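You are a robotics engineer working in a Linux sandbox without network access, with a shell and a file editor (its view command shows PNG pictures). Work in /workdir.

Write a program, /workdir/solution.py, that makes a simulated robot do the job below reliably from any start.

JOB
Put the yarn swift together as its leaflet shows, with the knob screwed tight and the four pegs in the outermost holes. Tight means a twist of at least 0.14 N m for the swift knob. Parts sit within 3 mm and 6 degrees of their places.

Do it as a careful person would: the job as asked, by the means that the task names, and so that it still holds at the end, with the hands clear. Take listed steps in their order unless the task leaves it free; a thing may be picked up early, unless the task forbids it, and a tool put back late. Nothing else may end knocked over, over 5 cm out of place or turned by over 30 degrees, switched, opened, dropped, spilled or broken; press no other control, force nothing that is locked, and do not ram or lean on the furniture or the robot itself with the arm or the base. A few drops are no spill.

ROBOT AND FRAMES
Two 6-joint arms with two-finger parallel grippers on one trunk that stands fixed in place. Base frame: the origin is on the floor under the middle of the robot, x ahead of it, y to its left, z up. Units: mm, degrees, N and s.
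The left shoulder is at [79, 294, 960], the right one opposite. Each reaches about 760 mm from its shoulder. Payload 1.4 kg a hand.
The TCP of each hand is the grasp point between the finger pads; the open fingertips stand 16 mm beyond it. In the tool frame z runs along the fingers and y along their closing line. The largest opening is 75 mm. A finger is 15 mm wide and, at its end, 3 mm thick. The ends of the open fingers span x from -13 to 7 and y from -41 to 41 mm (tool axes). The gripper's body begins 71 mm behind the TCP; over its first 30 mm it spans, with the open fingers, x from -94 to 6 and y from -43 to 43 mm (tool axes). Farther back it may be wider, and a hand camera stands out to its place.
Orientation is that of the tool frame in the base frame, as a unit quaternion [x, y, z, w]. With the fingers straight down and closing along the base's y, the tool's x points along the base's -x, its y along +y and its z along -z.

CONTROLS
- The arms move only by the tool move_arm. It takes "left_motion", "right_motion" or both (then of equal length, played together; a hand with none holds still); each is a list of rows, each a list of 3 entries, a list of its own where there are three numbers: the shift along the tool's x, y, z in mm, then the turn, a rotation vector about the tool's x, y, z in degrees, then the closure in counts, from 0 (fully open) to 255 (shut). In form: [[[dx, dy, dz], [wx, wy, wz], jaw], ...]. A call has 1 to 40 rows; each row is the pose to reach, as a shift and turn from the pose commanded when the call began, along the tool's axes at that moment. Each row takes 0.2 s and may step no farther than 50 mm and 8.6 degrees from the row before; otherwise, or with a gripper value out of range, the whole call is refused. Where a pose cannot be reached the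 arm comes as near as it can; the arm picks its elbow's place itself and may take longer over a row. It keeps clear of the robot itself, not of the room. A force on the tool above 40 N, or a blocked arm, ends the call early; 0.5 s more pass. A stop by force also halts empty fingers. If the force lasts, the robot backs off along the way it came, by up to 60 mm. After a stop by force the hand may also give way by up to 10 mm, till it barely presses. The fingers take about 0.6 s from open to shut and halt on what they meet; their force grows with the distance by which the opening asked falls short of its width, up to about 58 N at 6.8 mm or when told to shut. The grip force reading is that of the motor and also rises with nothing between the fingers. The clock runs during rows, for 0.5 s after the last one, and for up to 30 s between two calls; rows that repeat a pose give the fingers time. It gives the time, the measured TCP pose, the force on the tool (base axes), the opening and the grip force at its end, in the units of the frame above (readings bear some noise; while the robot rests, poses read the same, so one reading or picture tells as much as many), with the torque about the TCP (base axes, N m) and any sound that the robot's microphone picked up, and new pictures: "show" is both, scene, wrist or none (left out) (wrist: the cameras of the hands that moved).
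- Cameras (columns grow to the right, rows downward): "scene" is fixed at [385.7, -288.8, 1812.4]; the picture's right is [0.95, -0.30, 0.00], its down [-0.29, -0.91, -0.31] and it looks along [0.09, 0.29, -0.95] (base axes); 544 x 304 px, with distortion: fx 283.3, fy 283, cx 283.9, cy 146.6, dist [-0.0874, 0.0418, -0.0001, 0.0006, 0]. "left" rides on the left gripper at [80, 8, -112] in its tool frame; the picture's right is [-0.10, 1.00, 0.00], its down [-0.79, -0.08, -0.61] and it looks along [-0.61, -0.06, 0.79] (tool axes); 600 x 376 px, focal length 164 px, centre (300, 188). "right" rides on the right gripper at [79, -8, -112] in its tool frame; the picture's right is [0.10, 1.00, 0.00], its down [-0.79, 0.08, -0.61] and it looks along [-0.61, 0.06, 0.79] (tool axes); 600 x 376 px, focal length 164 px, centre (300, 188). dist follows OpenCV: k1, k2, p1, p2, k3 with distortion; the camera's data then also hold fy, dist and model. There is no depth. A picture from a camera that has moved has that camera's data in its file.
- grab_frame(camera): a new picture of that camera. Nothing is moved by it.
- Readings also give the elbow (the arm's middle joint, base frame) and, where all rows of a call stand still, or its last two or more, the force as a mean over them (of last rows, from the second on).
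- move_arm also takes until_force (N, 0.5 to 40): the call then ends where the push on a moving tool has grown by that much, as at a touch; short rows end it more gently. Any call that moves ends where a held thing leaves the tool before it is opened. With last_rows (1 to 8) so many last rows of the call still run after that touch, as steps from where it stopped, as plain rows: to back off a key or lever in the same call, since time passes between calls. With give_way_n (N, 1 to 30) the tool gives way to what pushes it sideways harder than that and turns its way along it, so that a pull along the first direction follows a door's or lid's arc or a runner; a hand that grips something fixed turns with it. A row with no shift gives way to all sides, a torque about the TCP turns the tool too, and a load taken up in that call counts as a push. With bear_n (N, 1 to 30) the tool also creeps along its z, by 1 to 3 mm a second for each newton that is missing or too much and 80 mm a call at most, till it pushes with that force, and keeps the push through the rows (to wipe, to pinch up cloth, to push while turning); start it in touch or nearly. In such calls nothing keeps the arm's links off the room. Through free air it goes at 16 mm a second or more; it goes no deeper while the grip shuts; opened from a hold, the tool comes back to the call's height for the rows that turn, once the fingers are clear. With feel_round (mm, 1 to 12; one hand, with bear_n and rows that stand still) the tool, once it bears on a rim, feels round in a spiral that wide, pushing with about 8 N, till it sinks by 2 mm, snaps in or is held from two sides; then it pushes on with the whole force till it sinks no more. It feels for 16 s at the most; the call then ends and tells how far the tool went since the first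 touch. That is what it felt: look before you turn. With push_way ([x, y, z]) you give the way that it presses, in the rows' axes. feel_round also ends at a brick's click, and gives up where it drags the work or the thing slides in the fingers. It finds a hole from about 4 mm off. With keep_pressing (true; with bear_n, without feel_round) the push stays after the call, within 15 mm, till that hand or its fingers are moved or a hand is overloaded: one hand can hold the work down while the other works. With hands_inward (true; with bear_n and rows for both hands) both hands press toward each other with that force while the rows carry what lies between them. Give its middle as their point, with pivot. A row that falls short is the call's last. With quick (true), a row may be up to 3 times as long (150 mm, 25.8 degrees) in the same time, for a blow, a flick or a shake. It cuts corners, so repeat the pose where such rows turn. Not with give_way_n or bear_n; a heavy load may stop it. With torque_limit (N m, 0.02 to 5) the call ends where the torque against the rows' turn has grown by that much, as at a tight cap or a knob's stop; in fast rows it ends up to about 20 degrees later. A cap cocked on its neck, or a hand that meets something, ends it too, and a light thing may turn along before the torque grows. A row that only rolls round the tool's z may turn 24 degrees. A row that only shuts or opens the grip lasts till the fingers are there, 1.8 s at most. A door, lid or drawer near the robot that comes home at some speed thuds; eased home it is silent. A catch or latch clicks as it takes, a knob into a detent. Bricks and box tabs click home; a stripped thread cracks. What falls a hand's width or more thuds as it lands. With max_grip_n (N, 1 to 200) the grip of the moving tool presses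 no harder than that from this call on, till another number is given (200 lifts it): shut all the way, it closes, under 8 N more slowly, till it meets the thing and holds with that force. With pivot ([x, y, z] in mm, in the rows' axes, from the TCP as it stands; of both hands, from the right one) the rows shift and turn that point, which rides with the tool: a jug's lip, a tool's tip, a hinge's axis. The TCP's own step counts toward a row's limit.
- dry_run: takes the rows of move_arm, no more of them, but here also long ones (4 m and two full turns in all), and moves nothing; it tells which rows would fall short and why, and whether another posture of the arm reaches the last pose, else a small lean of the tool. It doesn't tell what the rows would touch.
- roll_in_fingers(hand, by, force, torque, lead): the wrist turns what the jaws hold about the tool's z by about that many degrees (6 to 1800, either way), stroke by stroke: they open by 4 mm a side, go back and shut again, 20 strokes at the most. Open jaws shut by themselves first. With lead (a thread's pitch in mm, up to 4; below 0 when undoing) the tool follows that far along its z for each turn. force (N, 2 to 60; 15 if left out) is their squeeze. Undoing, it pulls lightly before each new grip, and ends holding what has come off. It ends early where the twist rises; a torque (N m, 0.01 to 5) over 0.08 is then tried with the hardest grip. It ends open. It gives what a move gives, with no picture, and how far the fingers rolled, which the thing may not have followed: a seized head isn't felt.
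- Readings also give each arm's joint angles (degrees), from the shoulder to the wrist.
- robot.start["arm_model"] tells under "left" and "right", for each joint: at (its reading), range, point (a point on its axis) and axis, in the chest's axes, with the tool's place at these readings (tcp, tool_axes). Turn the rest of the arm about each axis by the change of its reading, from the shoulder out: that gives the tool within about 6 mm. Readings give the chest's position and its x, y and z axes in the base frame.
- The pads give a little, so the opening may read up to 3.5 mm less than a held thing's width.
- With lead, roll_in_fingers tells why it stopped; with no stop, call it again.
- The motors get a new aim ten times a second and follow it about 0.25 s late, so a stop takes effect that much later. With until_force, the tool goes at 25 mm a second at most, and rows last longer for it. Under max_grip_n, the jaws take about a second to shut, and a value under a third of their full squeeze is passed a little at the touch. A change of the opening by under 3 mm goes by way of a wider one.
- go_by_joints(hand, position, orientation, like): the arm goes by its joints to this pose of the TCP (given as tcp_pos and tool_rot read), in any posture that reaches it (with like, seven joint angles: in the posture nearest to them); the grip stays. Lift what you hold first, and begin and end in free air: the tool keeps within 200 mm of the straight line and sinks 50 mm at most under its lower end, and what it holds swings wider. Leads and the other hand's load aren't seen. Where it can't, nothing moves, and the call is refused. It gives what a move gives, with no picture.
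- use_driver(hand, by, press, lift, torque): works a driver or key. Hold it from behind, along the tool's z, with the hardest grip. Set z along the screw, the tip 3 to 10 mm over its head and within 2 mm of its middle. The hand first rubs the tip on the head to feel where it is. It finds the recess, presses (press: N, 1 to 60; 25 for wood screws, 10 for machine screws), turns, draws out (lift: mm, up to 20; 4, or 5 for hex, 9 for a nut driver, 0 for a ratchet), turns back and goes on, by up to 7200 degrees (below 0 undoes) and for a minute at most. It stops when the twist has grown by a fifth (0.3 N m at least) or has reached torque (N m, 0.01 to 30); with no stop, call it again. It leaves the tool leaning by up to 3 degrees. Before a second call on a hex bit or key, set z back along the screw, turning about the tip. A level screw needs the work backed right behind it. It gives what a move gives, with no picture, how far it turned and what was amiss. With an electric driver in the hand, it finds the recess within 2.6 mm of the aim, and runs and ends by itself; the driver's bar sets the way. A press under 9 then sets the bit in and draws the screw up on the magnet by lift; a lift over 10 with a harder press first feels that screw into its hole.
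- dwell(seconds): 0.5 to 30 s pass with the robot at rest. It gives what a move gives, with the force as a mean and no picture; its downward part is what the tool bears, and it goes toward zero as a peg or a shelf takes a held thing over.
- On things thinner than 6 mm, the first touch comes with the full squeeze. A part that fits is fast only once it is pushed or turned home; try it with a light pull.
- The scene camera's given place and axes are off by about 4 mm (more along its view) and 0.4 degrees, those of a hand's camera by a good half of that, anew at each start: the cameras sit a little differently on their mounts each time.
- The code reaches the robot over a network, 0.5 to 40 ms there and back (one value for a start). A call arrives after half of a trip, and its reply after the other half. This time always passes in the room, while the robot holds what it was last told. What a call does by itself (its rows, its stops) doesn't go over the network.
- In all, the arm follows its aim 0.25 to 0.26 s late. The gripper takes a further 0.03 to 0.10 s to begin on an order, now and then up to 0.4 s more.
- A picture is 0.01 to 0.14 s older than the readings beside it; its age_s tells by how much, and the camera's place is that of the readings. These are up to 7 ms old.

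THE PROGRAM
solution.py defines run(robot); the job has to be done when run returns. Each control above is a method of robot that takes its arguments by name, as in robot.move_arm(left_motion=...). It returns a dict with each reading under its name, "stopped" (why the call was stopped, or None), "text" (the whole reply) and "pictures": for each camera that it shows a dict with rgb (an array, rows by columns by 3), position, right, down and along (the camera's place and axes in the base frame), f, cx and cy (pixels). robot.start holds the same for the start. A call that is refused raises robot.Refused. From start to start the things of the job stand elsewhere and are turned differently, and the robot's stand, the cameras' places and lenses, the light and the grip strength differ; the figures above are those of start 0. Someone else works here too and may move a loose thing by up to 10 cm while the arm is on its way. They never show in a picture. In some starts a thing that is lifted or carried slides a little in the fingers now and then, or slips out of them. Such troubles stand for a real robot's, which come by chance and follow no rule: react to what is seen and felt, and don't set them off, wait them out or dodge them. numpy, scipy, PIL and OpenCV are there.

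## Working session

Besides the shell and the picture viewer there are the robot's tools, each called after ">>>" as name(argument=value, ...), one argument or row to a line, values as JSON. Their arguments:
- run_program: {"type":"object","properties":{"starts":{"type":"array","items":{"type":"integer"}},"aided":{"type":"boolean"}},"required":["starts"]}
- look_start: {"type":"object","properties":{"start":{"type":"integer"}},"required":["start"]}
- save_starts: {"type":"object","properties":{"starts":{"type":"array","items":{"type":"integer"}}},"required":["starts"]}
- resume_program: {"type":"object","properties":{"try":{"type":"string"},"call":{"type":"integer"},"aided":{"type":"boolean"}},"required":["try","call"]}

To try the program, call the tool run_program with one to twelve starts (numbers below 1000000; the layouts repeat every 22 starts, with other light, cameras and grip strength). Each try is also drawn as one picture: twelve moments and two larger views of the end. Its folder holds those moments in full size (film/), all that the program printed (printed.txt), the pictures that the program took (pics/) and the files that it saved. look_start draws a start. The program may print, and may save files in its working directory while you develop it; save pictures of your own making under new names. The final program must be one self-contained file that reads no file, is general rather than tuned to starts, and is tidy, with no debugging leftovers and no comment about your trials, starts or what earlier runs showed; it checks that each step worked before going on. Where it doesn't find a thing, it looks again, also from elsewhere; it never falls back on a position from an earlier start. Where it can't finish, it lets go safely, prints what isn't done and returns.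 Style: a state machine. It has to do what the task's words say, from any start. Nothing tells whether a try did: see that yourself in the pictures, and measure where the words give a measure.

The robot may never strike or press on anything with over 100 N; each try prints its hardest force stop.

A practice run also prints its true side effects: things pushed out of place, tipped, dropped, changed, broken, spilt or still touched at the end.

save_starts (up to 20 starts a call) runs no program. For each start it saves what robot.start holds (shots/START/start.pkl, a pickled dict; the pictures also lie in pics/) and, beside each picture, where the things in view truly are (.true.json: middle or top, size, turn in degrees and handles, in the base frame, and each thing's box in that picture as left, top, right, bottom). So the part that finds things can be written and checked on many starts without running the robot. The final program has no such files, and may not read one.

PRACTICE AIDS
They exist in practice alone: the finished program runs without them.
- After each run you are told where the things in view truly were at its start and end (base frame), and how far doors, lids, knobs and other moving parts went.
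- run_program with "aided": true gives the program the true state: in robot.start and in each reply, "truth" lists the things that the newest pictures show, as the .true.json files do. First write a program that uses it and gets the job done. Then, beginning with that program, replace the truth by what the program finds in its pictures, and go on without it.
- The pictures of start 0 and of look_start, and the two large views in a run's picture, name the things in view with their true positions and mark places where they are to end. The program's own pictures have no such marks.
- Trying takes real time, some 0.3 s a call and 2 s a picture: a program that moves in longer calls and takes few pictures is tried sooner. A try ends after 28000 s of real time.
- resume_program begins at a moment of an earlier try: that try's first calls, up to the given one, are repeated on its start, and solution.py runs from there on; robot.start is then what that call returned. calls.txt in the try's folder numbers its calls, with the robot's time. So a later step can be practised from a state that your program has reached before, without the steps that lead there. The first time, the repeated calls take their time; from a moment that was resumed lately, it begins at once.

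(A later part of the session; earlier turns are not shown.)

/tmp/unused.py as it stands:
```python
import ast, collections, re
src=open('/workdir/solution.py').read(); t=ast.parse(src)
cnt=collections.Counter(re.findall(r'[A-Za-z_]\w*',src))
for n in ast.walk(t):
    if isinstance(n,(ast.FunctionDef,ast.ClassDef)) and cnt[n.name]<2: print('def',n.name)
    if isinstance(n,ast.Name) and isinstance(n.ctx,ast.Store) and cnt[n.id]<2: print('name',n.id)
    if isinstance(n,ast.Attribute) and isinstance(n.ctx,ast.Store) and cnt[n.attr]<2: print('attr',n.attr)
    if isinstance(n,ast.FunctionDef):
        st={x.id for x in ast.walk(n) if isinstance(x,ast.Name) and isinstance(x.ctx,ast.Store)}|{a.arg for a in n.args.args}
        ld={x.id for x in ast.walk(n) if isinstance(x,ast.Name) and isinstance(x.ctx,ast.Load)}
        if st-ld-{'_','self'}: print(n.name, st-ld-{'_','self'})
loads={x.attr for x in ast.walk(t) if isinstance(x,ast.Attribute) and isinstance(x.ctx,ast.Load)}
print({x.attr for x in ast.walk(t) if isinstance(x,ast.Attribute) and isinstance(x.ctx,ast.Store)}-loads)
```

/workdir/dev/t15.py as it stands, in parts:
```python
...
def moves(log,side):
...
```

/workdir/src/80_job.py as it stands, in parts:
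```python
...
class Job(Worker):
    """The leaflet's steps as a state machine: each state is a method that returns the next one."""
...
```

```bash
cd /workdir && cp -r src /tmp/src_054 && cat dev/xr.py && cat dev/head.py && cat dev/full.py && wc -l src/*.py && python /tmp/unused.py
```

```text
RESUME = {77: '050_start77/state_131.pkl'}
TRIES = 3
_ch = Job.choose
def choose(self):
    if 'upper' in self.done: raise SystemExit
    return _ch(self)
Job.choose = choose
# ---- development harness (never part of the final file)
import pickle, json, os, io, sys, time
np.set_printoptions(linewidth=220, suppress=True, precision=2)
_G = globals()
class _P(pickle.Pickler):
    def persistent_id(self, o):
        if isinstance(o, type) and _G.get(o.__name__) is o and o.__module__ == _G['Node'].__module__: return ('cls', o.__name__)
        if isinstance(o, Rec): return ('robot',)
    def reducer_override(self, o):
        t = type(o)
        if _G.get(t.__name__) is t and t.__module__ == _G['Node'].__module__ and not isinstance(o, (Rec, BaseException)):
            return object.__new__, (t,), o.__dict__
        return NotImplemented
class _U(pickle.Unpickler):
    def persistent_load(self, p):
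        return _G[p[1]] if p[0] == 'cls' else self.robot
def save_state(obj, name):
    with open(name, 'wb') as f: _P(f).dump(obj)
def load_state(name, robot):
    u = _U(open(name, 'rb')); u.robot = robot; return u.load()
def _pack(r):
    r = dict(r)
    r['pictures'] = {k: dict(p, rgb=cv2.imencode('.png', p['rgb'])[1]) for k, p in (r.get('pictures') or {}).items()}
    return r
def _unpack(r):
    r = dict(r)
    r['pictures'] = {k: dict(p, rgb=cv2.imdecode(p['rgb'], 1)) for k, p in r['pictures'].items()}
    return r
class Rec:
    "records all replies; counts calls"
    def __init__(self, robot, n=0):
        self.r, self.start, self.Refused, self.n, self.last = robot, robot.start, robot.Refused, n, robot.start
        self.f = open('replies.pkl', 'wb'); pickle.dump((n, 'start', {}, _pack(robot.start)), self.f); self.truth = {}; self.spent = {}
    def __getattr__(self, name):
        def call(**kw):
            t0 = time.time(); r = getattr(self.r, name)(**kw); self.n += 1; self.last = r; self.spent[name] = self.spent.get(name, 0) + time.time() - t0
            pickle.dump((self.n, name, kw, _pack(r)), self.f); self.f.flush()
            for t in r.get('truth') or []: self.truth[t['name']] = t
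            if r.get('stopped'): print('  STOP', self.n, r['text'][:300])
            return r
        return call
def read_replies(path):
    out = []
    with open(path, 'rb') as f:
        try:
            while True: out.append(pickle.load(f))
        except EOFError: return out
class Replay(Rec):
    class Refused(Exception): pass
    def __init__(self, path, n=0):
        self.log = {x[0]: x for x in read_replies(path)}; self.n = max(n, min(self.log)); self.start = self.last = _unpack(self.log[self.n][3]); self.truth = {}
    def __getattr__(self, name):
        def call(**kw):
            self.n += 1
            if self.n not in self.log or self.log[self.n][1] != name: raise SystemExit(f'replay ends at {self.n} {name}')
            self.last = _unpack(self.log[self.n][3])
            for t in self.last.get('truth') or []: self.truth[t['name']] = t
            return self.last
        return call
def overlay(view, things, z=2):
    im = view.rgb.copy(); im[view.hidden > 0] *= .8
    im = cv2.resize(im.astype(np.uint8)[:, :, ::-1], None, fx=z, fy=z, interpolation=cv2.INTER_CUBIC)
    e = view.edges(things)
    if len(e['uv']):
        off, sc = view.measure(e, 2); good = ((abs(off) < 1) & (sc > .25)).any(1)
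        for p, g in zip(e['uv'], good):
            cv2.circle(im, tuple(np.round(((p + .5) * z - .5) * 16).astype(int)), int(4.5 * z), (0, 255, 0) if g else (0, 0, 255), -1, cv2.LINE_AA, 4)
    return im
OVERLAY = [None]
def draw_fit(f):
    if OVERLAY[0] is not None:
        os.makedirs(OVERLAY[0][1], exist_ok=True)
        cv2.imwrite(f'{OVERLAY[0][1]}/{OVERLAY[0][0].n:04d}.jpg', overlay(f.views[-1], f.things)[::-1, ::-1], [1, 92])
_keep = Fit.keep
def _keep2(self):
    _keep(self)
    if not isinstance(self.views[0], FingerView): draw_fit(self)
Fit.keep = _keep2
def true_things(s):
    T = {}
    for ss in (s % 22, s % 22 + 22):
        for c in ('scene', 'left', 'right'):
            p = f'/workdir/shots/{ss}/pics/000_{c}.true.json'
            if os.path.exists(p):
                for t in json.load(open(p))['things']: T.setdefault((t['name'], round(t['centre'][0]) if t['name'] == 'swift arm' else 0), t)
    return T
def things_from_truth(s):
    T = true_things(s)
    lo = min((t for t in T.values() if t['name'] == 'swift arm'), key=lambda t: t['centre'][0])
    c = np.array(lo['centre']) + [-65, -30, -9]; th = {}
    B = th['board'] = Node(pose(spin(Z, -90), c), None, 0, 'board')
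    th['rack'] = Node(shift((-255, -50, 0)), B, 0, 'rack')
    th['base'] = Node(pose(spin(Z, -45), c + [-50, 0, 0]), None, ON_PLANE, 'base')
    th['lower'] = Node(pose(spin(Z, -90), c + [65, 30, 0]), None, ON_PLANE, 'lower')
    th['upper'] = Node(pose(spin(Z, -90), c + [126, -30, 0]), None, ON_PLANE, 'upper')
    for i in range(4): th[f'peg{i}'] = Node(shift((-180 - 50 * i, -50, 4)), B, (.3, .3, 0, 1, 1, 0), 'peg')
    for t in T.values():
        n = t['name'].split()[-1]
        if n in ('foot', 'spacer', 'washer', 'knob'):
            th[n] = Node(pose(spin(Z, t['yaw']), (*t['centre'][:2], t['centre'][2] - SHAPES[n].height / 2)), None, ON_PLANE if not t['tilt'] else (2, 2, 2, 15, 15, 1), n)
    return th
def start_number():
    return int(os.getcwd().split('start')[-1])
def tw(T): return untwist(T).round(2)
Hand.bias = np.zeros(6)
_read = Hand.read
def _read2(self, reply):
    self.force = np.array(reply[self.side + '_wrist_force']); _read(self, reply)
Hand.read = _read2
import builtins, traceback
_LOG = open('log.txt', 'w')
def log(*a): builtins.print(*a, file=_LOG); _LOG.flush()
def say(*a): builtins.print(*a); log(*a)
def _true(self, part, c):
    ts = [t for t in self.robot.last.get('truth') or [] if t['name'].split()[-1] == part.kind or t['name'] == 'swift arm' and part.kind == ('upper' if t['tilt'] > 90 else 'lower')]
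    if not ts: return ''
    t = min(ts, key=lambda t: norm(t['centre'] - c)); return f" TRUE d{(c - t['centre']).round(1)} y{t['yaw']:.0f} t{t['tilt']}"
LOOK = Bench.look
def _look(self, hand, part=None, *a, **kw):
    f = LOOK(self, hand, part, *a, **kw); fr = sys._getframe(1); part = part or hand.load
    if fr.f_code.co_name == 'sight': fr = fr.f_back
    o = f"{self.robot.n:4d} {hand.side[0]} {fr.f_code.co_name:9s} " + ('FAIL' if f is None else f'{f.match(*f.things):.2f}') + f" {hand.T[:3,3].round(0)} F{hand.force.round(0)} w{hand.width}"
    if part is not None and f is not None and part in f.things:
        W = part.world(); c = apply(W, Z * part.shape.height / 2)
        o += f" {part.kind} {f.match(part):.2f}/{f.shown(part):.0f} {c.round(1)} y{bearing(W[:3,0]):.1f} t{lean(W):.1f}" + _true(self, part, c)
    if hand.load and fr.f_code.co_name != 'pick' and self.holder: o += f" miss{untwist(inv(self.holder.world()) @ hand.load.world() @ inv(self.place)).round(1)[3:]}{(apply(inv(self.holder.world()), hand.load.world()[:3,3]) - self.place[:3,3]).round(1)}"
    log(o); return f
Bench.look = _look
def desc(p):
    if p is None: return 'NONE'
    G=p.grasp; return f"{p.part.kind} {p.hand.side[0]} c{p.cost:4.1f} off{G[0,3]:4.0f} z{G[2,3]:.0f} pitch{np.degrees(np.arcsin(-G[2,0])):3.0f} roll{np.degrees(np.arcsin(G[2,1])):3.0f} seat{p.seat:2d}"
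def _t(self): return self.robot.last.get('t') or self.robot.__dict__.get('tt', 0)
def _state(name):
    old = getattr(Job, name)
    def state(self):
        if name in ('choose', 'insert', 'recover'):
            v, t = self.view, self.trouble; self.view = None
            self.trouble = None; self.saved = (name, str(t), getattr(t, 'part', None)); save_state(self, f'state_{self.robot.n}.pkl'); self.view, self.trouble = v, t
        if name != 'choose': log(f'== {self.robot.n} t{_t(self)} {name} {self.step}')
        try: return old(self)
        except Exception as e:
            if not isinstance(e, Trouble): say('!!!! ' + traceback.format_exc()[-900:])
            say(f'!! {self.robot.n} {self.step}/{name}: {str(e)[:150]}', [f.name for f in traceback.extract_tb(e.__traceback__)[2:5]]); raise
        finally:
            if name == 'begin' and 'board' in self.things: log(report(self, start_number()))
    setattr(Job, name, state)
for _n in 'begin choose fetch bring_in_reach insert verify screw_down inspect recover withdraw give_up'.split(): _state(_n)
def _note(cls, name, f):
    old = getattr(cls, name)
    def m(self, *a, **k):
        r = old(self, *a, **k); log(f'{self.robot.n:4d}   {name}', f(self, r, *a)); return r
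    setattr(cls, name, m)
_note(Job, 'planned', lambda s, r: desc(s.plan))
_note(Worker, 'wiggle', lambda s, r, h, seat, *a: f'{s.miss(h, seat)[:3].round(1)} F{h.force}')
_note(Worker, 'feel', lambda s, r, h, seat, *a: f'{s.miss(h, seat)[:3].round(1)} F{h.force}')
_note(Worker, 'stroke', lambda s, r, *a: r) if 0 else 0
_note(Worker, 'turn_arms', lambda s, r, a: f"{a:.0f} skew {s.skew():.1f}")
_note(Finder, 'find', lambda s, r, n, *a: f"{n} {r} " + (f"{s.things[n].T[:3,3].round(0)} y{bearing(s.things[n].T[:3,0]):.0f} t{lean(s.things[n].T):.0f}" if r else ''))
_send = Hand.send
def send(self, *a, **k):
    _send(self, *a, **k); self.robot.tt = self.robot.last['t']; fr = sys._getframe(1)
    while fr.f_code.co_name in ('follow', 'trace', 'line', 'grip', 'rise'): fr = fr.f_back
    snd = [l for l in self.robot.last['text'].split('\n') if not l.startswith(('left', 'right', 'chest', 't:')) and l.strip()]
    if snd: log(f'{self.robot.n:4d}   {fr.f_code.co_name} TEXT', str(snd)[:200])
    if fr.f_code.co_name == 'tighten' and 'push' not in k and self.width < 40: log(f'{self.robot.n:4d}   twist {self.torque[2]} F{self.force}')
Hand.send = send
def report(b, s):
    th = things_from_truth(s); B = b.things['board'].T; W = th['board'].T @ inv(B)
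    o = f'board {(B[:2,3]-th["board"].T[:2,3]).round(0)} {bearing(B[:3,0])+90:.1f} '
    for n in BARS + DISCS:
        if n not in b.things: o += f'| {n} NONE '; continue
        if n not in th: o += f'| {n} ?? '; continue
        c = lambda T: apply(T, Z * min(SHAPES[n].height, 22) / 2)
        d = c(W @ b.things[n].world()) - c(th[n].world())
        if norm(d) > 2.5: o += f'| {n} {d.round(0)} '
        if lean(b.things[n].T) > 2: o += f'({n} {lean(b.things[n].T):.0f}) '
    return o
RESUME = None
_note(Worker, 'pull', lambda s, r, p: r)
def run(robot):
    if RESUME:
        path = RESUME[start_number()]
        n = int(path.split('_')[-1].split('.')[0]); robot = Rec(robot, n); b = load_state('/workdir/runs/' + path, robot)
        b.__dict__.setdefault('moves', collections.Counter())
        name, text, part = b.saved; b.trouble = Lost(part) if part else Trouble(text); b.begin = getattr(b, name)
    else:
        robot = Rec(robot); b = Job(robot)
    OVERLAY[0] = (robot, 'ov'); t = time.time()
    b.run(); say('END', b.left_to_do(), dict(b.failures), f'real {time.time() - t:.0f} cpu {time.process_time():.0f}')
_note(Worker, 'let_down', lambda s, r, h, seat, g: f'{g} {s.miss(h, seat)[:3].round(1)} F{h.force}')
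  132 src/10_math.py
  184 src/20_shapes.py
  218 src/30_vision.py
  359 src/40_hand.py
  203 src/50_bench.py
  243 src/60_find.py
  411 src/70_skills.py
  258 src/80_job.py
 2008 total
def Replay
def tw
edges {'of', 'things'}
def persistent_id
def reducer_override
def persistent_load
{'tt'}
```

```bash
cd /workdir && cat src/80_job.py
```

```text
# -------------------------------------------------------------------------------------- the job

STACK = dict(foot=0, spacer=20, lower=42, upper=42, washer=60, knob=72)
ANY_YAW = np.arange(0, 360, 15.)
EASY = 5.5
TRIES = 10


class Job(Worker):
    """The leaflet's steps as a state machine: each state is a method that returns the next one."""

    def __init__(self, robot):
        super().__init__(robot)
        self.done, self.failures, self.moves = set(), collections.Counter(), collections.Counter()
        self.step, self.trouble = 'survey', None
        self.plan = self.holder = self.place = None

    def run(self):
        """Step through the states. No error gets past here, so that the hands never stay shut on a part."""
        state = self.begin
        while state:
            try:
                state = state()
            except Exception as trouble:
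                self.trouble = trouble
                self.failures[self.step] += 1
                spare = TRIES - self.failures[self.step]
                state = self.recover if spare > 0 else self.give_up if spare > -4 else None
        if self.left_to_do():
            print(f'Not done: {", ".join(self.left_to_do())}; {self.trouble}.')

    def left_to_do(self):
        return [step for step in ('survey', *STACK, 'tightening', *PEGS, 'inspection') if step not in self.done]

    def mouth(self):
        """How far over its seat the present part meets the bolt or the hole."""
        return PIN if self.step in PEGS else BOLT_TIP - STACK[self.step] - NOTCH.get(self.step, 0)

    def seat(self):
        """The world pose planned for the present part."""
        return self.holder.world() @ self.place

    def seated(self, part):
        """The present part on its seat; the knob may be at any height of the thread, the lower arm at any yaw."""
        if self.step == 'knob':
            return above(self.seat(), np.clip(part.T[2, 3] - STACK['knob'], 0, self.mouth()))
        if self.step == 'lower':
            return self.on_bolt(STACK['lower'], bearing(part.world()[:3, 0]))
        return self.seat()

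    def seats(self):
        """Where the present part may go: what it would ride on, its pose on that, and a cost."""
        base, lower, upper = (self.things[name] for name in ('base', 'lower', 'upper'))
        if self.step in PEGS:
            taken = [self.things[peg].world()[:3, 3] for peg in PEGS if peg in self.done]
            return [(arm, pose(spin(Z, yaw), (x, 0, arm.shape.height - PIN)), 0)
                    for arm in (lower, upper) for x in (-OUTER_HOLE, OUTER_HOLE) for yaw in ANY_YAW
                    if all(norm(apply(arm.world(), X * x) - place) > 20 for place in taken)]
        if self.step in ('foot', 'upper'):
            return [(base if self.step == 'foot' else lower, pose(spin(Z, yaw)), 0) for yaw in (90, 270)]
        if self.step == 'lower':
            aside = 105 if upper.world()[1, 3] > 0 else 75
            return [(base, inv(base.world()) @ self.on_bolt(STACK['lower'], yaw), abs(wrap(yaw - aside, 180)) / 5)
                    for yaw in ANY_YAW if self.arms_clear(np.array([yaw]))]
        return [(base, pose(spin(Z, yaw), Z * STACK[self.step]), 0) for yaw in ANY_YAW]

    def arms_clear(self, yaws):
        """Whether the crossed arms pass everything that isn't part of the swift at these yaws."""
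        base, arms = self.things['base'], [self.things['lower'], self.things['upper']]
        cross = self.on_bolt(STACK['lower'], np.r_[yaws, yaws + 90])
        own = self.riders(base) + arms
        return self.gaps(apply(cross, SHAPES['lower'].hull()), own).min() > 6

    def planned(self):
        """Work out how to take the present part to a seat; tells whether there is a way."""
        holders, places, costs = zip(*self.seats())
        seats = np.array([holder.world() @ place for holder, place in zip(holders, places)])
        lift = self.mouth() + NOTCH.get(self.step, 0) + 10
        variety = self.failures[self.step] // 2 * 3
        self.plan = self.best_plan(self.things[self.step], seats, lift, np.array(costs), variety)
        if self.plan:
            self.holder, self.place = holders[self.plan.seat], places[self.plan.seat]
        return self.plan is not None

    def skew(self):
        """By how much the arms have to turn to lie over the feet."""
        lower, upper = self.things['lower'], self.things['upper']
        play = wrap(bearing(upper.T[:3, 0]), 90) if upper.parent is lower else 0
        return -wrap(bearing(lower.T[:3, 0]) + play / 2, 90)

    def may_turn(self, angle):
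        yaw = bearing(self.things['lower'].world()[:3, 0])
        return self.arms_clear(yaw + np.linspace(0, angle, 2 + int(abs(angle) / 3)))

    def turn_by(self, angle):
        """Turn the arms by about an angle, in as many goes as it takes."""
        lower = self.things['lower']
        for _ in range(6):
            before = bearing(lower.T[:3, 0])
            self.turn_arms(angle)
            angle -= wrap(bearing(lower.T[:3, 0]) - before)
            if abs(angle) < 8:
                return

    def entered(self, hand):
        """Whether the held part has got onto the bolt or into its hole."""
        miss = self.miss(hand, self.seat)
        return norm(miss[:2]) < 5 and miss[2] < self.mouth() - (12 if self.step in PEGS else 5)

    def regain(self, part):
        """Look for a lost part from above: first where it was, with what it rides on, then everywhere."""
        bottom = part.lineage()[-1]
        hand = self.hands[int(part.world()[1, 3] < 0)]
        riders = self.riders(bottom)
        for _ in itertools.islice(self.overlook(hand), 1, 2):
            for sigma in ((6, 6, 0, 0, 0, 4), (35, 35, 0, 0, 0, 18)) if len(riders) > 1 else ():
                fit = self.look(hand, bottom, sigma)
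                if fit and fit.match(*riders) > .6:
                    if fit.shown(part) < 5 or fit.match(part) > .35:
                        return
                    bottom = part
                    break
        self.search(next(name for name, thing in self.things.items() if thing is bottom))

    # The states

    def begin(self):
        """Find the parts."""
        self.survey()
        self.done.add('survey')
        return self.choose

    def choose(self):
        """Go on with the first step that isn't done."""
        if not self.left_to_do():
            return self.withdraw
        self.step = self.left_to_do()[0]
        return dict(survey=self.begin, tightening=self.screw_down, inspection=self.inspect).get(self.step, self.fetch)

    def fetch(self):
        """Pick the present part up, if a hand can take it to its place with ease."""
        if self.step not in self.things:
            self.search(self.step)
        if not self.planned() or self.plan.cost > EASY + 7 * self.moves[self.step]:
            return self.bring_in_reach
        self.pick(self.plan)
        return self.insert

    def bring_in_reach(self):
        """Turn the arms out of the way, or draw a far bar nearer."""
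        lower, part, plan = self.things['lower'], self.things[self.step], self.plan
        self.moves[self.step] += 1
        if self.moves[self.step] < 6:
            now = lower.T
            for angle in sorted(self.skew() + np.arange(-90, 91, 22.5), key=lambda a: abs(a) - 40 * (a == self.skew())):
                if 'lower' in self.done and abs(angle) > 8 and self.may_turn(angle):
                    lower.T = now @ pose(spin(Z, angle))
                    helps, lower.T = self.planned() and (plan is None or self.plan.cost < plan.cost - 3), now
                    if helps and (self.plan.cost < EASY or not part.shape.boxes):
                        self.turn_by(angle)
                        return self.fetch
            if part.shape.boxes and self.pull(part):
                return self.fetch
        if plan is None:
            raise Trouble(f'no hand can take the {self.step} to its place')
        return self.fetch

    def insert(self):
        """Bring the held part to its seat and let go."""
        hand = self.plan.hand
        if self.step in PEGS:
            self.plug(hand, self.seat, self.holder)
        elif self.step == 'knob':
            self.catch_thread(hand, self.mouth())
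        else:
            self.thread(hand, self.seat, self.mouth())
        self.let_go(hand, self.holder)
        return self.verify

    def verify(self):
        """See that the part sits where it belongs now that it is let go."""
        hand, part = self.plan.hand, self.plan.part
        part.put(self.seated(part), self.holder, (.6, .6, .8, .7, .7, 1))
        with self.rocking(self.holder):
            self.sight(hand, part, (1, 1, 4, 1, 1, 2))
        self.leave(hand, part)
        if norm((part.world() - self.seated(part))[:3, 3]) > 4.5 or lean(part.T) > 6:
            raise Trouble(f'the {self.step} does not sit right')
        part.put(self.seated(part), self.holder, (.6, .6, .3, *[.7 * (self.step in PEGS)] * 2, 0))
        self.done.add(self.step)
        return self.choose

    def screw_down(self):
        """Turn the knob tight."""
        self.tighten()
        self.done.add('tightening')
        return self.choose

    def inspect(self):
        """Turn the arms over the feet and look the swift over from both sides."""
        for _ in range(4):
            if abs(self.skew()) < 1.7:
                break
            self.turn_arms(self.skew())
        views = [view for hand in self.hands for view in itertools.islice(self.overlook(hand), 1, 2)]
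        self.find_feet(views)
        fit = Fit(views, list(self.things.values()), (2,))
        for name in ('foot', 'lower', 'upper', 'knob', *PEGS):
            if fit.shown(self.things[name]) > 8 and fit.match(self.things[name]) < .3:
                raise Trouble(f'the {name} does not show in its place')
        if abs(self.skew()) > 3:
            raise Trouble('the arms do not lie over the feet')
        self.done.add('inspection')
        return self.choose

    def recover(self):
        """After a trouble: go on with a part that is still held, else draw back and find what is lost."""
        lost = self.trouble.part if isinstance(self.trouble, Lost) else None
        for hand in self.hands:
            part = hand.load
            if part and hand.width < part.shape.width - 6:
                part.put(upright(above(part.world(), BOARD_TOP - part.world()[2, 3])), None, 0)
                hand.load, lost = None, part
            elif part and self.failures[self.step] % 2 and lost is None:
                return self.insert
            elif part and self.entered(hand):
                self.let_go(hand, self.holder)
                return self.verify
            elif part and self.step in PEGS:
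                return self.insert
            elif part:
                self.put_back(hand)
                lost = part
            self.back_off(hand)
        if lost:
            self.regain(lost)
        return self.choose

    def withdraw(self):
        """End with the hands clear."""
        for hand in self.hands:
            self.park(hand)

    def give_up(self):
        """Leave a held part on the bolt or in its hole if it has got that far, else put it back."""
        for hand in self.hands:
            part = hand.load
            if part and self.entered(hand):
                self.let_go(hand, self.holder)
                self.leave(hand, part)
            elif part:
                self.put_back(hand)
            self.back_off(hand)
        return self.withdraw


def run(robot):
    Job(robot).run()
```

```bash
cd /workdir && cat src/70_skills.py
```

```text
# --------------------------------------------------------------------------------------- skills

SLIDE = np.array([3., .3, 3., 1., 4., 1.])
LOOSE = np.array([5., 5., 1.5, 3., 3., 2.])
STRIDE = 20
SNUG_TWIST, LEAST_TWIST, AMPLE_TWIST = .08, .17, .22
CIRCLES = spin(Z, np.arange(1, 25) * 30.)[:, :2, 0] * np.interp(range(24), (-1, 2, 20, 23), (0, 1, 1, 0))[:, None]
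ROSETTE = spin(Z, np.arange(1, 31) * 6.)[:, :, 0] * np.sin(np.arange(1, 31) * np.pi / 6)[:, None]


class Lost(Trouble):
    """A part is not where it was thought to be."""

    def __init__(self, part):
        super().__init__(f'the {part.kind} is not where it was')
        self.part = part


class Worker(Finder):
    """What the hands can do with the parts."""

    def sight(self, hand, part, doubt=SLIDE):
        """Look at a part: it has to show where it is thought to be, unless something hides that place."""
        for width in (1, 2.5):
            fit, riders = self.look(hand, part, np.multiply(doubt, width)), self.riders(part)
            if fit and (fit.shown(*riders) < 2 or fit.match(*riders) > (.25 if part is hand.load else .37)):
                return
        raise Lost(part)

    @staticmethod
    def check_place(part, planned):
        """Give a plan up if the part turns out to lie elsewhere; if far off, it has to be sought anew."""
        moved = norm(part.world()[:3, 3] - planned[:3, 3])
        if moved > 6:
            raise Lost(part) if moved > 20 else Trouble(f'the {part.kind} lies elsewhere')

    def pick(self, plan):
        """Close in on a part, looking on the way, and pinch it."""
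        hand, part = plan.hand, plan.part
        first, clear = part.world(), part.shape.height - plan.grasp[2, 3] + 24

        def grasp(height=0.):
            return self.within_reach(hand, above(part.world() @ plan.grasp, height))

        self.make_room(hand)
        self.travel(hand, grasp(clear + 22), part.shape.width + FINGER_ROOM)
        for height in (clear, 0, 0, 0):
            self.sight(hand, part, FREE * 1.5 if part.parent else LOOSE)
            self.check_place(part, first)
            miss = hand.T[:3, 3] - grasp()[:3, 3]
            if norm(miss[:2]) < 2 and -2 < miss[2] < 1.2:
                break
            hand.line(grasp(height), 8, trim=IN_AIR)
        hand.grip(0, rows=6)
        if not -4 < hand.width - part.shape.width < 6:
            raise Lost(part)
        part.doubt(ON_PLANE * 1.5)
        self.sight(hand, part, FREE * 2)
        hand.origin = hand.T
        part.put(part.world(), hand.node, 0)
        rolled = np.degrees(np.arcsin(plan.grasp[2, 1])) * np.sign(plan.grasp[1, 1])
        hand.load, hand.hold = part, about(apply(part.T, Z * 9), spin(part.T[:3, 0], rolled / 2)) @ part.T

    def let_go(self, hand, parent=None):
        """Open the fingers; the part rides on the parent from now on."""
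        part, hand.load = hand.load, None
        part.put(part.world(), parent, FREE * 1.5)
        hand.grip(part.shape.width + 12)

    def leave(self, hand, part):
        """Lift the open fingers clear of a part."""
        top = apply(part.world(), part.shape.hull())[:, 2].max()
        self.rise(hand, max(top + 34 - hand.T[2, 3], 10))

    def put_back(self, hand):
        """Set the held part down where it was taken from."""
        part = hand.load
        if norm(hand.T[:2, 3] - hand.origin[:2, 3]) > 15:
            self.rise(hand, max(BOARD_TOP + BOLT_TIP + 12 - part.world()[2, 3], 10))
            self.travel(hand, self.within_reach(hand, above(hand.origin, 30)))
        hand.trace(between(hand.T, hand.origin, eased(40, 4)))
        self.let_go(hand)
        self.leave(hand, part)

    def back_off(self, hand):
        """Open the fingers and lift them from among the things."""
        if hand.adrift or self.clearance(hand.T, hand.width) < 15:
            hand.grip(min(hand.width + 12, OPEN))
            self.rise(hand, 60)

    def miss(self, hand, seat):
        """Where the held part is, seen from its seat."""
        return untwist(inv(seat()) @ hand.load.world())

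    def hover(self, hand, seat, height, offset=1.3, turn=3.):
        """Bring the held part to just above a height over its seat, to within an offset and a turn."""
        part = hand.load
        for margin in (9, 5, 4, 4, 4):
            self.sight(hand, part, SLIDE * GIVE_IN_FINGERS.get(part.kind, 1))
            miss = self.miss(hand, seat)
            if norm(miss[:2]) < offset and abs(miss[5]) < turn and miss[2] < height + 11:
                break
            hand.line(above(seat(), height + margin) @ inv(part.T), 4, trim=IN_AIR)

    def approach(self, hand, seat, mouth):
        """Carry the held part over its seat; it meets bolt or hole `mouth` mm above that."""
        if norm(self.miss(hand, seat)[:2]) > 15:
            self.rise(hand, 25)
            self.travel(hand, self.within_reach(hand, above(seat(), mouth + 22) @ inv(hand.load.T)))
        else:
            self.rise(hand, max(mouth + 6 - self.miss(hand, seat)[2], 4))
        self.hover(hand, seat, mouth)

    def feel(self, hand, seat, height, size):
        """Lead the held part to and fro over the bolt's tip, with so light a touch that it slides."""
        heights = height + np.linspace(.5, -3.5, len(ROSETTE))
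        hand.trace(above(shift(size * ROSETTE) @ seat(), heights) @ inv(hand.load.T), trim=SLIDING)

    def wiggle(self, hand, seat, height, size):
        """Press the held part down and work it round the bolt, rocking it as it goes."""
        way = twist(CIRCLES @ [(size, 0, 0, 0, 2, 0), (0, size, 0, 2, 0, 0)])
        tools = above(seat(), height + 9) @ way @ shift(-9 * Z) @ inv(hand.load.T)
        hand.trace(self.within_reach(hand, tools), push=-3 * Z, at=seat()[:3, 3])

    def let_down(self, hand, seat, goal):
        """Lower the held part to a height over its seat, or till it sticks: short steps keep the force low."""
        height = self.miss(hand, seat)[2]
        while True:
            step = max(height - 9, goal)
            hand.line(above(seat(), step) @ inv(hand.load.T), 4)
            last, height = height, self.miss(hand, seat)[2]
            if step == goal or last - height < 2:
                return

    def sink(self, hand, seat, goal, search=None, sizes=(), slack=0.):
        """Get the held part down to a height over its seat, searching where it sticks; tells whether it got there.

        Each search adds some slack to the height that will do.
        """
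        for searches, size in enumerate((*sizes, None)):
            self.let_down(hand, seat, goal - 3)
            self.sight(hand, hand.load)
            miss = self.miss(hand, seat)
            if norm(miss[:2]) > 7:
                break
            if miss[2] < goal + 2.5 + slack * searches:
                return True
            if size:
                search(hand, seat, miss[2], size)
        return False

    def thread(self, hand, seat, mouth):
        """Get the hole of the held part over the bolt and slide it down to its seat."""
        for _ in range(4):
            miss = self.miss(hand, seat)
            if miss[2] > mouth - 12 or norm(miss[:2]) > 7:
                self.approach(hand, seat, mouth)
                if not self.sink(hand, seat, mouth - 6.5, self.feel, (3, 4)):
                    continue
            if hand.load.kind in NOTCH:
                if not self.sink(hand, seat, 25):
                    continue
                self.hover(hand, seat, 10, 4, .6)
            if self.sink(hand, seat, 0, self.wiggle, (7, 9), 1.7):
                return
        raise Trouble(f'the {hand.load.kind} does not go down the bolt')

    def catch_thread(self, hand, mouth):
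        """Set the held knob on the bolt and turn it till a light pull no longer lifts it."""
        knob, rim = hand.load, mouth
        first, last = self.stroke(hand, inv(knob.T))
        sweep = min(first - last, 70)

        def seat(turned=0.):
            return self.on_bolt(BOLT_TIP - mouth, start - turned)

        def height():
            self.look(hand)
            return self.miss(hand, seat)[2]

        for start in last + sweep + (first - last - sweep) * np.array([.4, 0, .8]):
            self.approach(hand, seat, mouth)
            hand.line(above(seat(), rim - 5) @ inv(knob.T), 3)
            level = height()
            for size in (2.5, 3.5, 4.5):
                if level > rim - 1.7:
                    sliding = shift(size * ROSETTE) @ above(seat(), rim - 4)
                    hand.trace(sliding @ inv(knob.T), push=-1.5 * Z, trim=SLIDING)
                    level = height()
            turn = above(seat(sweep * eased(sweep, 8)), level) @ inv(knob.T)
            hand.trace(turn, push=-5 * Z)
            level = height()
            hand.trace(above(hand.T, 3 * eased(3, 3)), push=3 * Z)
            if height() < level + 2.5 and norm(self.miss(hand, seat)[:2]) < 4:
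                hand.trace(above(seat(sweep), [level]) @ inv(knob.T))
                return
            rim = np.clip(level, mouth - 3, mouth + 3)
        raise Trouble('the knob does not catch the thread')

    @staticmethod
    @contextlib.contextmanager
    def rocking(bar):
        """For the time of a look, allow for a bar being pushed down at one end."""
        known = bar.cov
        bar.doubt((0, 0, 0, 0, 1, 0))
        try:
            yield
        finally:
            bar.T, bar.cov = upright(bar.T), known

    @staticmethod
    def correct_hold(hand, rise):
        """A touch has shown the held part to be higher than it looked: move it along the line of sight."""
        sight = hand.mount.T[:3, 3] - hand.load.T[:3, 3]
        hand.hold = shift(sight * rise / (hand.T[2, :3] @ sight)) @ hand.load.T

    def plug(self, hand, seat, arm):
        """Sweep the held peg's pin over the hole till it drops in, and push it home against the rocking arm."""
        peg, sweep = hand.load, 3.5 * np.sin(np.linspace(0, 2 * np.pi, 13)[1:])

        def measure():
            """The seat on the rocked arm, the peg's offset from it, and how far the peg stands over it."""
            with self.rocking(arm):
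                self.sight(hand, arm, (0, 0, 0, 0, 2, 0))
                rocked, height = seat(), self.miss(hand, seat)[2]
            off = (peg.world() - rocked)[:3, 3] * (1, 1, 0)
            return between(seat(), rocked, 2 / max(lean(rocked), 2)), off, height if norm(off) < 5 else np.inf

        hole, _, depth = measure() if norm(self.miss(hand, seat)[:3]) < PIN else (None, None, np.inf)
        for home in (3, 4.5, 6):
            if depth > 11.5:
                self.approach(hand, seat, PIN)
                hand.line(above(seat(), 9) @ inv(peg.T), 3)
            along, across = arm.world()[:3, :2].T
            aim_off = np.zeros(3)
            for aside in np.outer((0, 0, 1.3, -1.3), across):
                if depth > 11.5:
                    hand.trace(shift(np.outer(sweep, along) + aside + aim_off) @ above(seat(), 9) @ inv(peg.T))
                    hole, offset, depth = measure()
                    aim_off = np.clip(aim_off + .7 * (aside - offset), -3.5, 3.5)
            if depth <= 11.5:
                hand.line(above(hole, -3) @ inv(peg.T), 3)
                hole, _, depth = measure()
                if depth < home:
                    return
            elif depth < PIN + 8:
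                self.correct_hold(hand, PIN - depth)
        raise Trouble('the peg does not go into its hole')

    def pull(self, part):
        """Hook the shut fingers behind a bar that lies far off and draw it nearer; tells whether that could be done."""
        T, best, ways = part.world(), None, np.arange(0, 130, STRIDE)
        inward, hull = T[:3, 1] * -np.sign(T[0, 1]), part.shape.hull()
        behind = [thing for thing in self.things.values() if thing.shape.length == part.shape.length
                  and thing.shape.distance(apply(inv(thing.world()) @ shift(-inward * 10) @ T, hull)).min() < 4]

        def stride(start, offset):
            """The bar's pose after one more stride: off its middle, the hook also turns it."""
            turn = np.degrees(STRIDE / part.shape.length) * np.tanh(offset / 30) * np.cross(T[:3, 0], inward)[2] * 1.3
            return shift(inward * STRIDE) @ about(apply(start, X * offset), spin(Z, turn)) @ start

        def free(at):
            """Whether the bar is clear at a pose, but for a twin that it lies against already."""
            return self.gaps(apply(above(at, np.array([8, 45])), hull), [part, *behind]).min() > 3

        offset, heading, pitch, roll = grid(range(-200, 201, 20), range(-30, 31, 15), range(30, 56, 5), (-90, 0, 90)).T
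        R = aim(bearing(-inward) + heading, pitch) @ spin(Z, roll)
        beyond = part.shape.width / 2 + 5 + 15 * np.tan(np.radians(pitch + 8))
        starts = pose(R, T[:3, 3] + np.outer(offset, T[:3, 0]) - np.outer(beyond, inward) + Z * 3.5 - R @ (2, 0, 16))
        for hand in self.hands:
            room = np.minimum(hand.calibration.inverse(starts)[1], hand.calibration.inverse(above(starts, 22))[1])
            cost = np.where(room > 4, 14 / np.maximum(room, 4) + abs(offset) / 30 + pitch / 12, np.inf)
            for i in np.argsort(cost):
                if cost[i] - ways[-1] / 15 >= (best[0] if best else np.inf):
                    break
                if self.clearance(starts[i], 0) > -2.5 and free(stride(T, offset[i])):
                    clear = self.clearance(above(shift(np.outer(ways + 6, inward)) @ starts[i], 3), 0, [part]) > 2
                    way = ways[np.cumprod(clear) > 0].max(initial=0)
                    if way and (best is None or cost[i] - way / 15 < best[0]):
                        best = cost[i] - way / 15, hand, starts[i], offset[i], way
        if best is None:
            return False
        _, hand, start, offset, way = best
        self.make_room(hand)
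        self.travel(hand, self.within_reach(hand, above(start, 40)), 0)
        for height in (20, 0, 0, 0):
            self.sight(hand, part, ON_PLANE * 5)
            self.check_place(part, T)
            if hand.T[2, 3] < start[2, 3] + 1.5:
                break
            hand.line(above(start, height), 8)
        gone = 0
        while gone < way and free(stride(part.world(), offset)):
            gone += STRIDE
            hand.line(shift(inward * (gone + 5) - Z * 2) @ start, 7, push=inward * 2 - Z * 3)
            part.put(stride(part.world(), offset), None, (3, 1, 0, 0, 0, 0))
            part.doubt((0, 5, 0, 0, 0, 2.5), part.world() @ shift(X * offset))
            self.look(hand, part, ON_PLANE * 6)
        hand.line(self.within_reach(hand, shift(inward * (gone - 6) + Z * 25) @ start))
        self.sight(hand, part, (6, 20, 0, 0, 0, 5))
        return True

    def turn_arms(self, angle):
        """Straddle a spoke with the fingers and lead it round the bolt; a pinch at the end keeps it from coasting."""
        lower, best = self.things['lower'], None
        turning = self.riders(lower)
        arms = [thing for thing in turning if thing.shape.boxes]
        spokes = [0, 180, 90, 270][:2 * len(arms)]
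        spoke, radius, heading, pitch = grid(spokes, (80, 110, 140), (0, 180), range(-10, 41, 10)).T
        R = aim(heading, pitch)
        holds = pose(spin(Z, spoke)) @ pose(R, np.outer(radius, X) + Z * 6 - R @ (2, 0, 16))
        for share in (1, 2, 3, 4):
            arc = lower.world() @ pose(spin(Z, np.linspace(0, angle / share, 7)))[:, None] @ holds
            for hand in self.hands:
                room = np.minimum(hand.calibration.inverse(arc)[1].min(0),
                                  hand.calibration.inverse(above(arc[[0, -1]], 25))[1].min(0))
                cost = np.where(room > 6, 40 / np.maximum(room, 6) + abs(pitch - 15) / 30 - radius / 100, np.inf)
                for i in np.argsort(cost):
                    if cost[i] >= (best[0] if best else np.inf):
                        break
                    way_in = above(arc[0, i], np.array([0, 20, 40]))
                    if (self.clearance(way_in, 46, arms).min() > 12
                            and self.clearance(arc[:, i], 46, turning).min() > 4):
                        best = cost[i], hand, holds[i]
            if best:
                break
        else:
            raise Trouble('no hand can turn the arms')
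        _, hand, hold = best
        self.make_room(hand)
        self.travel(hand, self.within_reach(hand, above(lower.world() @ hold, 40)), 46)
        for height in (18, 0):
            self.sight(hand, lower, Z_TURN * 4)
            hand.line(above(lower.world() @ hold, height), 8)
        hand.grip(33)
        arc = lower.world() @ pose(spin(Z, angle / share * eased(abs(angle / share), 5)))
        hand.trace(arc @ hold)
        lower.T = lower.T @ pose(spin(Z, angle / share))
        lower.doubt(Z_TURN * 2)
        self.things['base'].doubt(ON_PLANE * 2)
        hand.grip(0, 10, rows=5)
        hand.grip(44)
        self.rise(hand, 35)
        self.sight(hand, lower, Z_TURN * 8)

    def on_bolt(self, height, yaw=0.):
        """An upright pose on the bolt, at a height over the board."""
        return shift(self.things['base'].world()[:3, 3] + Z * height) @ pose(spin(Z, yaw))

    def stroke(self, hand, hold):
        """The first and last yaw of the widest clockwise turn of the knob that a hand can follow."""
        ahead = bearing(self.on_bolt(0)[:3, 3] - hand.kinematics.points[0]) - bearing(-hold[:3, 0])
        yaws = ahead + np.arange(-90, 91, 4)
        tools = self.on_bolt(72, yaws) @ hold
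        room = np.minimum(hand.calibration.inverse(tools)[1], hand.calibration.inverse(above(tools, 20))[1] + 4)
        blocked = np.flatnonzero(np.r_[1, (room < 10) | (self.clearance(tools, 44, [self.things['knob']]) < 1), 1])
        i = np.argmax(np.diff(blocked))
        return yaws[max(blocked[i + 1] - 2, 0)], yaws[blocked[i]]

    def tighten(self):
        """Screw the knob down, stroke by stroke, till it takes more than the twist that is asked.

        The twist is the torque beyond what the free strokes read, which is the friction of the wrist.
        """
        knob, base = self.things['knob'], self.things['base']

        def merit(option):
            _, hold, first, last = option
            return min(first - last, 160) - 60 * abs(hold[2, 0] + .25)

        holds = above(grasps('knob')[0][:26:2], 2)
        hand, hold, first, last = max(((hand, hold, *self.stroke(hand, hold)) for hand in self.hands for hold in holds),
                                      key=merit)
        if first - last < 24:
            raise Trouble('no hand can turn the knob')

        def tools(start, end, rate=7.5):
            return self.on_bolt(knob.T[2, 3], np.linspace(start, end, int(abs(end - start) / rate) + 2)[1:]) @ hold

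        self.make_room(hand)
        self.travel(hand, self.within_reach(hand, self.on_bolt(knob.T[2, 3] + 35, first) @ hold), 46)
        yaw, snug, idle = first, False, [.06]
        for _ in range(int(3200 / (first - last)) + 6):
            base.doubt((1, 1, 0, 0, 0, 6 if snug else 2))
            self.sight(hand, knob, FREE * 2)
            hand.line(self.on_bolt(knob.T[2, 3], yaw) @ hold, 6)
            hand.grip(0, 22 if snug else 13, rows=3)
            if abs(hand.width - knob.shape.width) > 4:
                raise Trouble('the fingers did not meet the knob')
            pieces = int((first - last) / (46 if knob.T[2, 3] > 73.5 else 16)) + 1
            for end in yaw - np.arange(6, 19, 3) if snug else np.linspace(first, last, pieces + 1)[1:]:
                hand.trace(tools(yaw, end, 3 if snug else 7.5), push=-5 * Z)
                knob.T[2, 3] = max(knob.T[2, 3] - (yaw - end) / 360, 72.5)
                yaw, torque = end, hand.torque[2] - np.median(idle)
                if torque > (AMPLE_TWIST if snug else SNUG_TWIST):
                    break
                idle += [] if snug else [hand.torque[2]]
            if snug and torque > LEAST_TWIST:
                hand.trace(tools(yaw, yaw), 2, jaw=jaw_for(46))
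                self.rise(hand, 35)
                self.sight(hand, knob, FREE)
                self.find_feet([self.view])
                return
            snug = torque > SNUG_TWIST
            back = (first + last) / 2 + 10 if snug else first
            hand.trace(tools(yaw, back), 3, jaw=jaw_for(46))
            yaw = back
            knob.doubt((0, 0, .3, 0, 0, 0))
        raise Trouble('the knob does not get tight')
```

```bash
cd /workdir && cat > dev/xr.py <<'EOF'
RESUME = {77: '050_start77/state_131.pkl'}
TRIES = 3
_ch = Job.choose
_first = []
def choose(self):
    if not _first:
        _first.append(1); self.failures.clear(); self.moves.clear()
    if 'upper' in self.done: raise SystemExit
    return _ch(self)
Job.choose = choose
_rc = Job.recover
def recover(self):
    if not _first:
        _first.append(1); self.failures.clear(); self.moves.clear()
    return _rc(self)
Job.recover = recover
EOF
dev/mk dev/head.py dev/full.py dev/xr.py; ls runs/050_start77/*.pkl; tail -n 30 runs/050_start77/log.txt
```

```text
runs/050_start77/replies.pkl
runs/050_start77/state_106.pkl
runs/050_start77/state_116.pkl
runs/050_start77/state_119.pkl
runs/050_start77/state_13.pkl
runs/050_start77/state_131.pkl
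runs/050_start77/state_21.pkl
runs/050_start77/state_24.pkl
runs/050_start77/state_36.pkl
runs/050_start77/state_44.pkl
runs/050_start77/state_77.pkl
runs/050_start77/state_85.pkl
!! 131 lower/bring_in_reach: no hand can take the lower to its place []
== 131 t218.6 recover lower
== 131 t218.6 fetch lower
 131   planned NONE
== 131 t218.6 bring_in_reach lower
 131   pull False
!! 131 lower/bring_in_reach: no hand can take the lower to its place []
== 131 t218.6 recover lower
== 131 t218.6 fetch lower
 131   planned NONE
== 131 t218.6 bring_in_reach lower
!! 131 lower/bring_in_reach: no hand can take the lower to its place []
== 131 t218.6 recover lower
== 131 t218.6 fetch lower
 131   planned NONE
== 131 t218.6 bring_in_reach lower
!! 131 lower/bring_in_reach: no hand can take the lower to its place []
== 131 t218.6 recover lower
== 131 t218.6 fetch lower
 131   planned NONE
== 131 t218.6 bring_in_reach lower
!! 131 lower/bring_in_reach: no hand can take the lower to its place []
== 131 t218.6 recover lower
== 131 t218.6 fetch lower
 131   planned NONE
== 131 t218.6 bring_in_reach lower
!! 131 lower/bring_in_reach: no hand can take the lower to its place []
== 131 t218.6 give_up lower
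== 131 t218.6 withdraw lower
END ['lower', 'upper', 'washer', 'knob', 'tightening', 'peg1', 'peg2', 'peg3', 'peg4', 'inspection'] {'foot': 1, 'lower': 10} real 450 cpu 59
```

>>> resume_program(
  try="050_start77",
  call=131,
)

```text
start 77: the program ran to its end; ended at 546 s after 193 calls; force stops 0; side effects: none; picture: runs/055_start77/film.png
truly, at the start (base frame, mm): cross foot middle [448.0, -322.0, 759.0], turned -55.0 degrees; nylon spacer middle [577.0, -289.0, 760.0], turned 125.0 degrees; wooden washer middle [579.0, -187.0, 755.0], turned 44.0 degrees; swift arm middle [587.0, 103.0, 758.0], turned -90.0 degrees; swift arm middle [648.0, 43.0, 758.0], turned -90.0 degrees; skein peg middle [472.0, 403.0, 816.0], turned -90.0 degrees; skein peg middle [472.0, 353.0, 816.0], turned -90.0 degrees; skein peg middle [472.0, 303.0, 816.0], turned -90.0 degrees; skein peg middle [472.0, 253.0, 816.0], turned -90.0 degrees; swift knob middle [637.0, -243.0, 759.0], turned -115.0 degrees; swift base middle [472.0, 73.0, 790.0], turned -45.0 degrees; blue parts board middle [522.0, 73.0, 754.0], turned -90.0 degrees
truly, at the end (base frame, mm): cross foot middle [471.0, 72.0, 759.0], turned 44.0 degrees; wooden washer middle [579.0, -187.0, 755.0], turned 44.0 degrees; swift arm middle [472.0, 72.0, 800.0], turned -83.0 degrees; swift arm middle [472.0, 72.0, 809.0], turned 7.0 degrees; skein peg middle [472.0, 403.0, 816.0], turned -90.0 degrees; skein peg middle [472.0, 353.0, 816.0], turned -90.0 degrees; skein peg middle [472.0, 303.0, 816.0], turned -90.0 degrees; skein peg middle [473.0, 253.0, 816.0], turned -91.0 degrees; swift knob middle [637.0, -243.0, 759.0], turned -115.0 degrees
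!! 261 upper/insert: the upper does not go down the bolt ['thread']
!! 318 upper/insert: the upper does not go down the bolt ['thread']
!! 321 upper/verify: the upper does not sit right []
Not done: upper, washer, knob, tightening, peg1, peg2, peg3, peg4, inspection; the upper does not sit right.
END ['upper', 'washer', 'knob', 'tightening', 'peg1', 'peg2', 'peg3', 'peg4', 'inspection'] {'upper': 3} real 804 cpu 36
```

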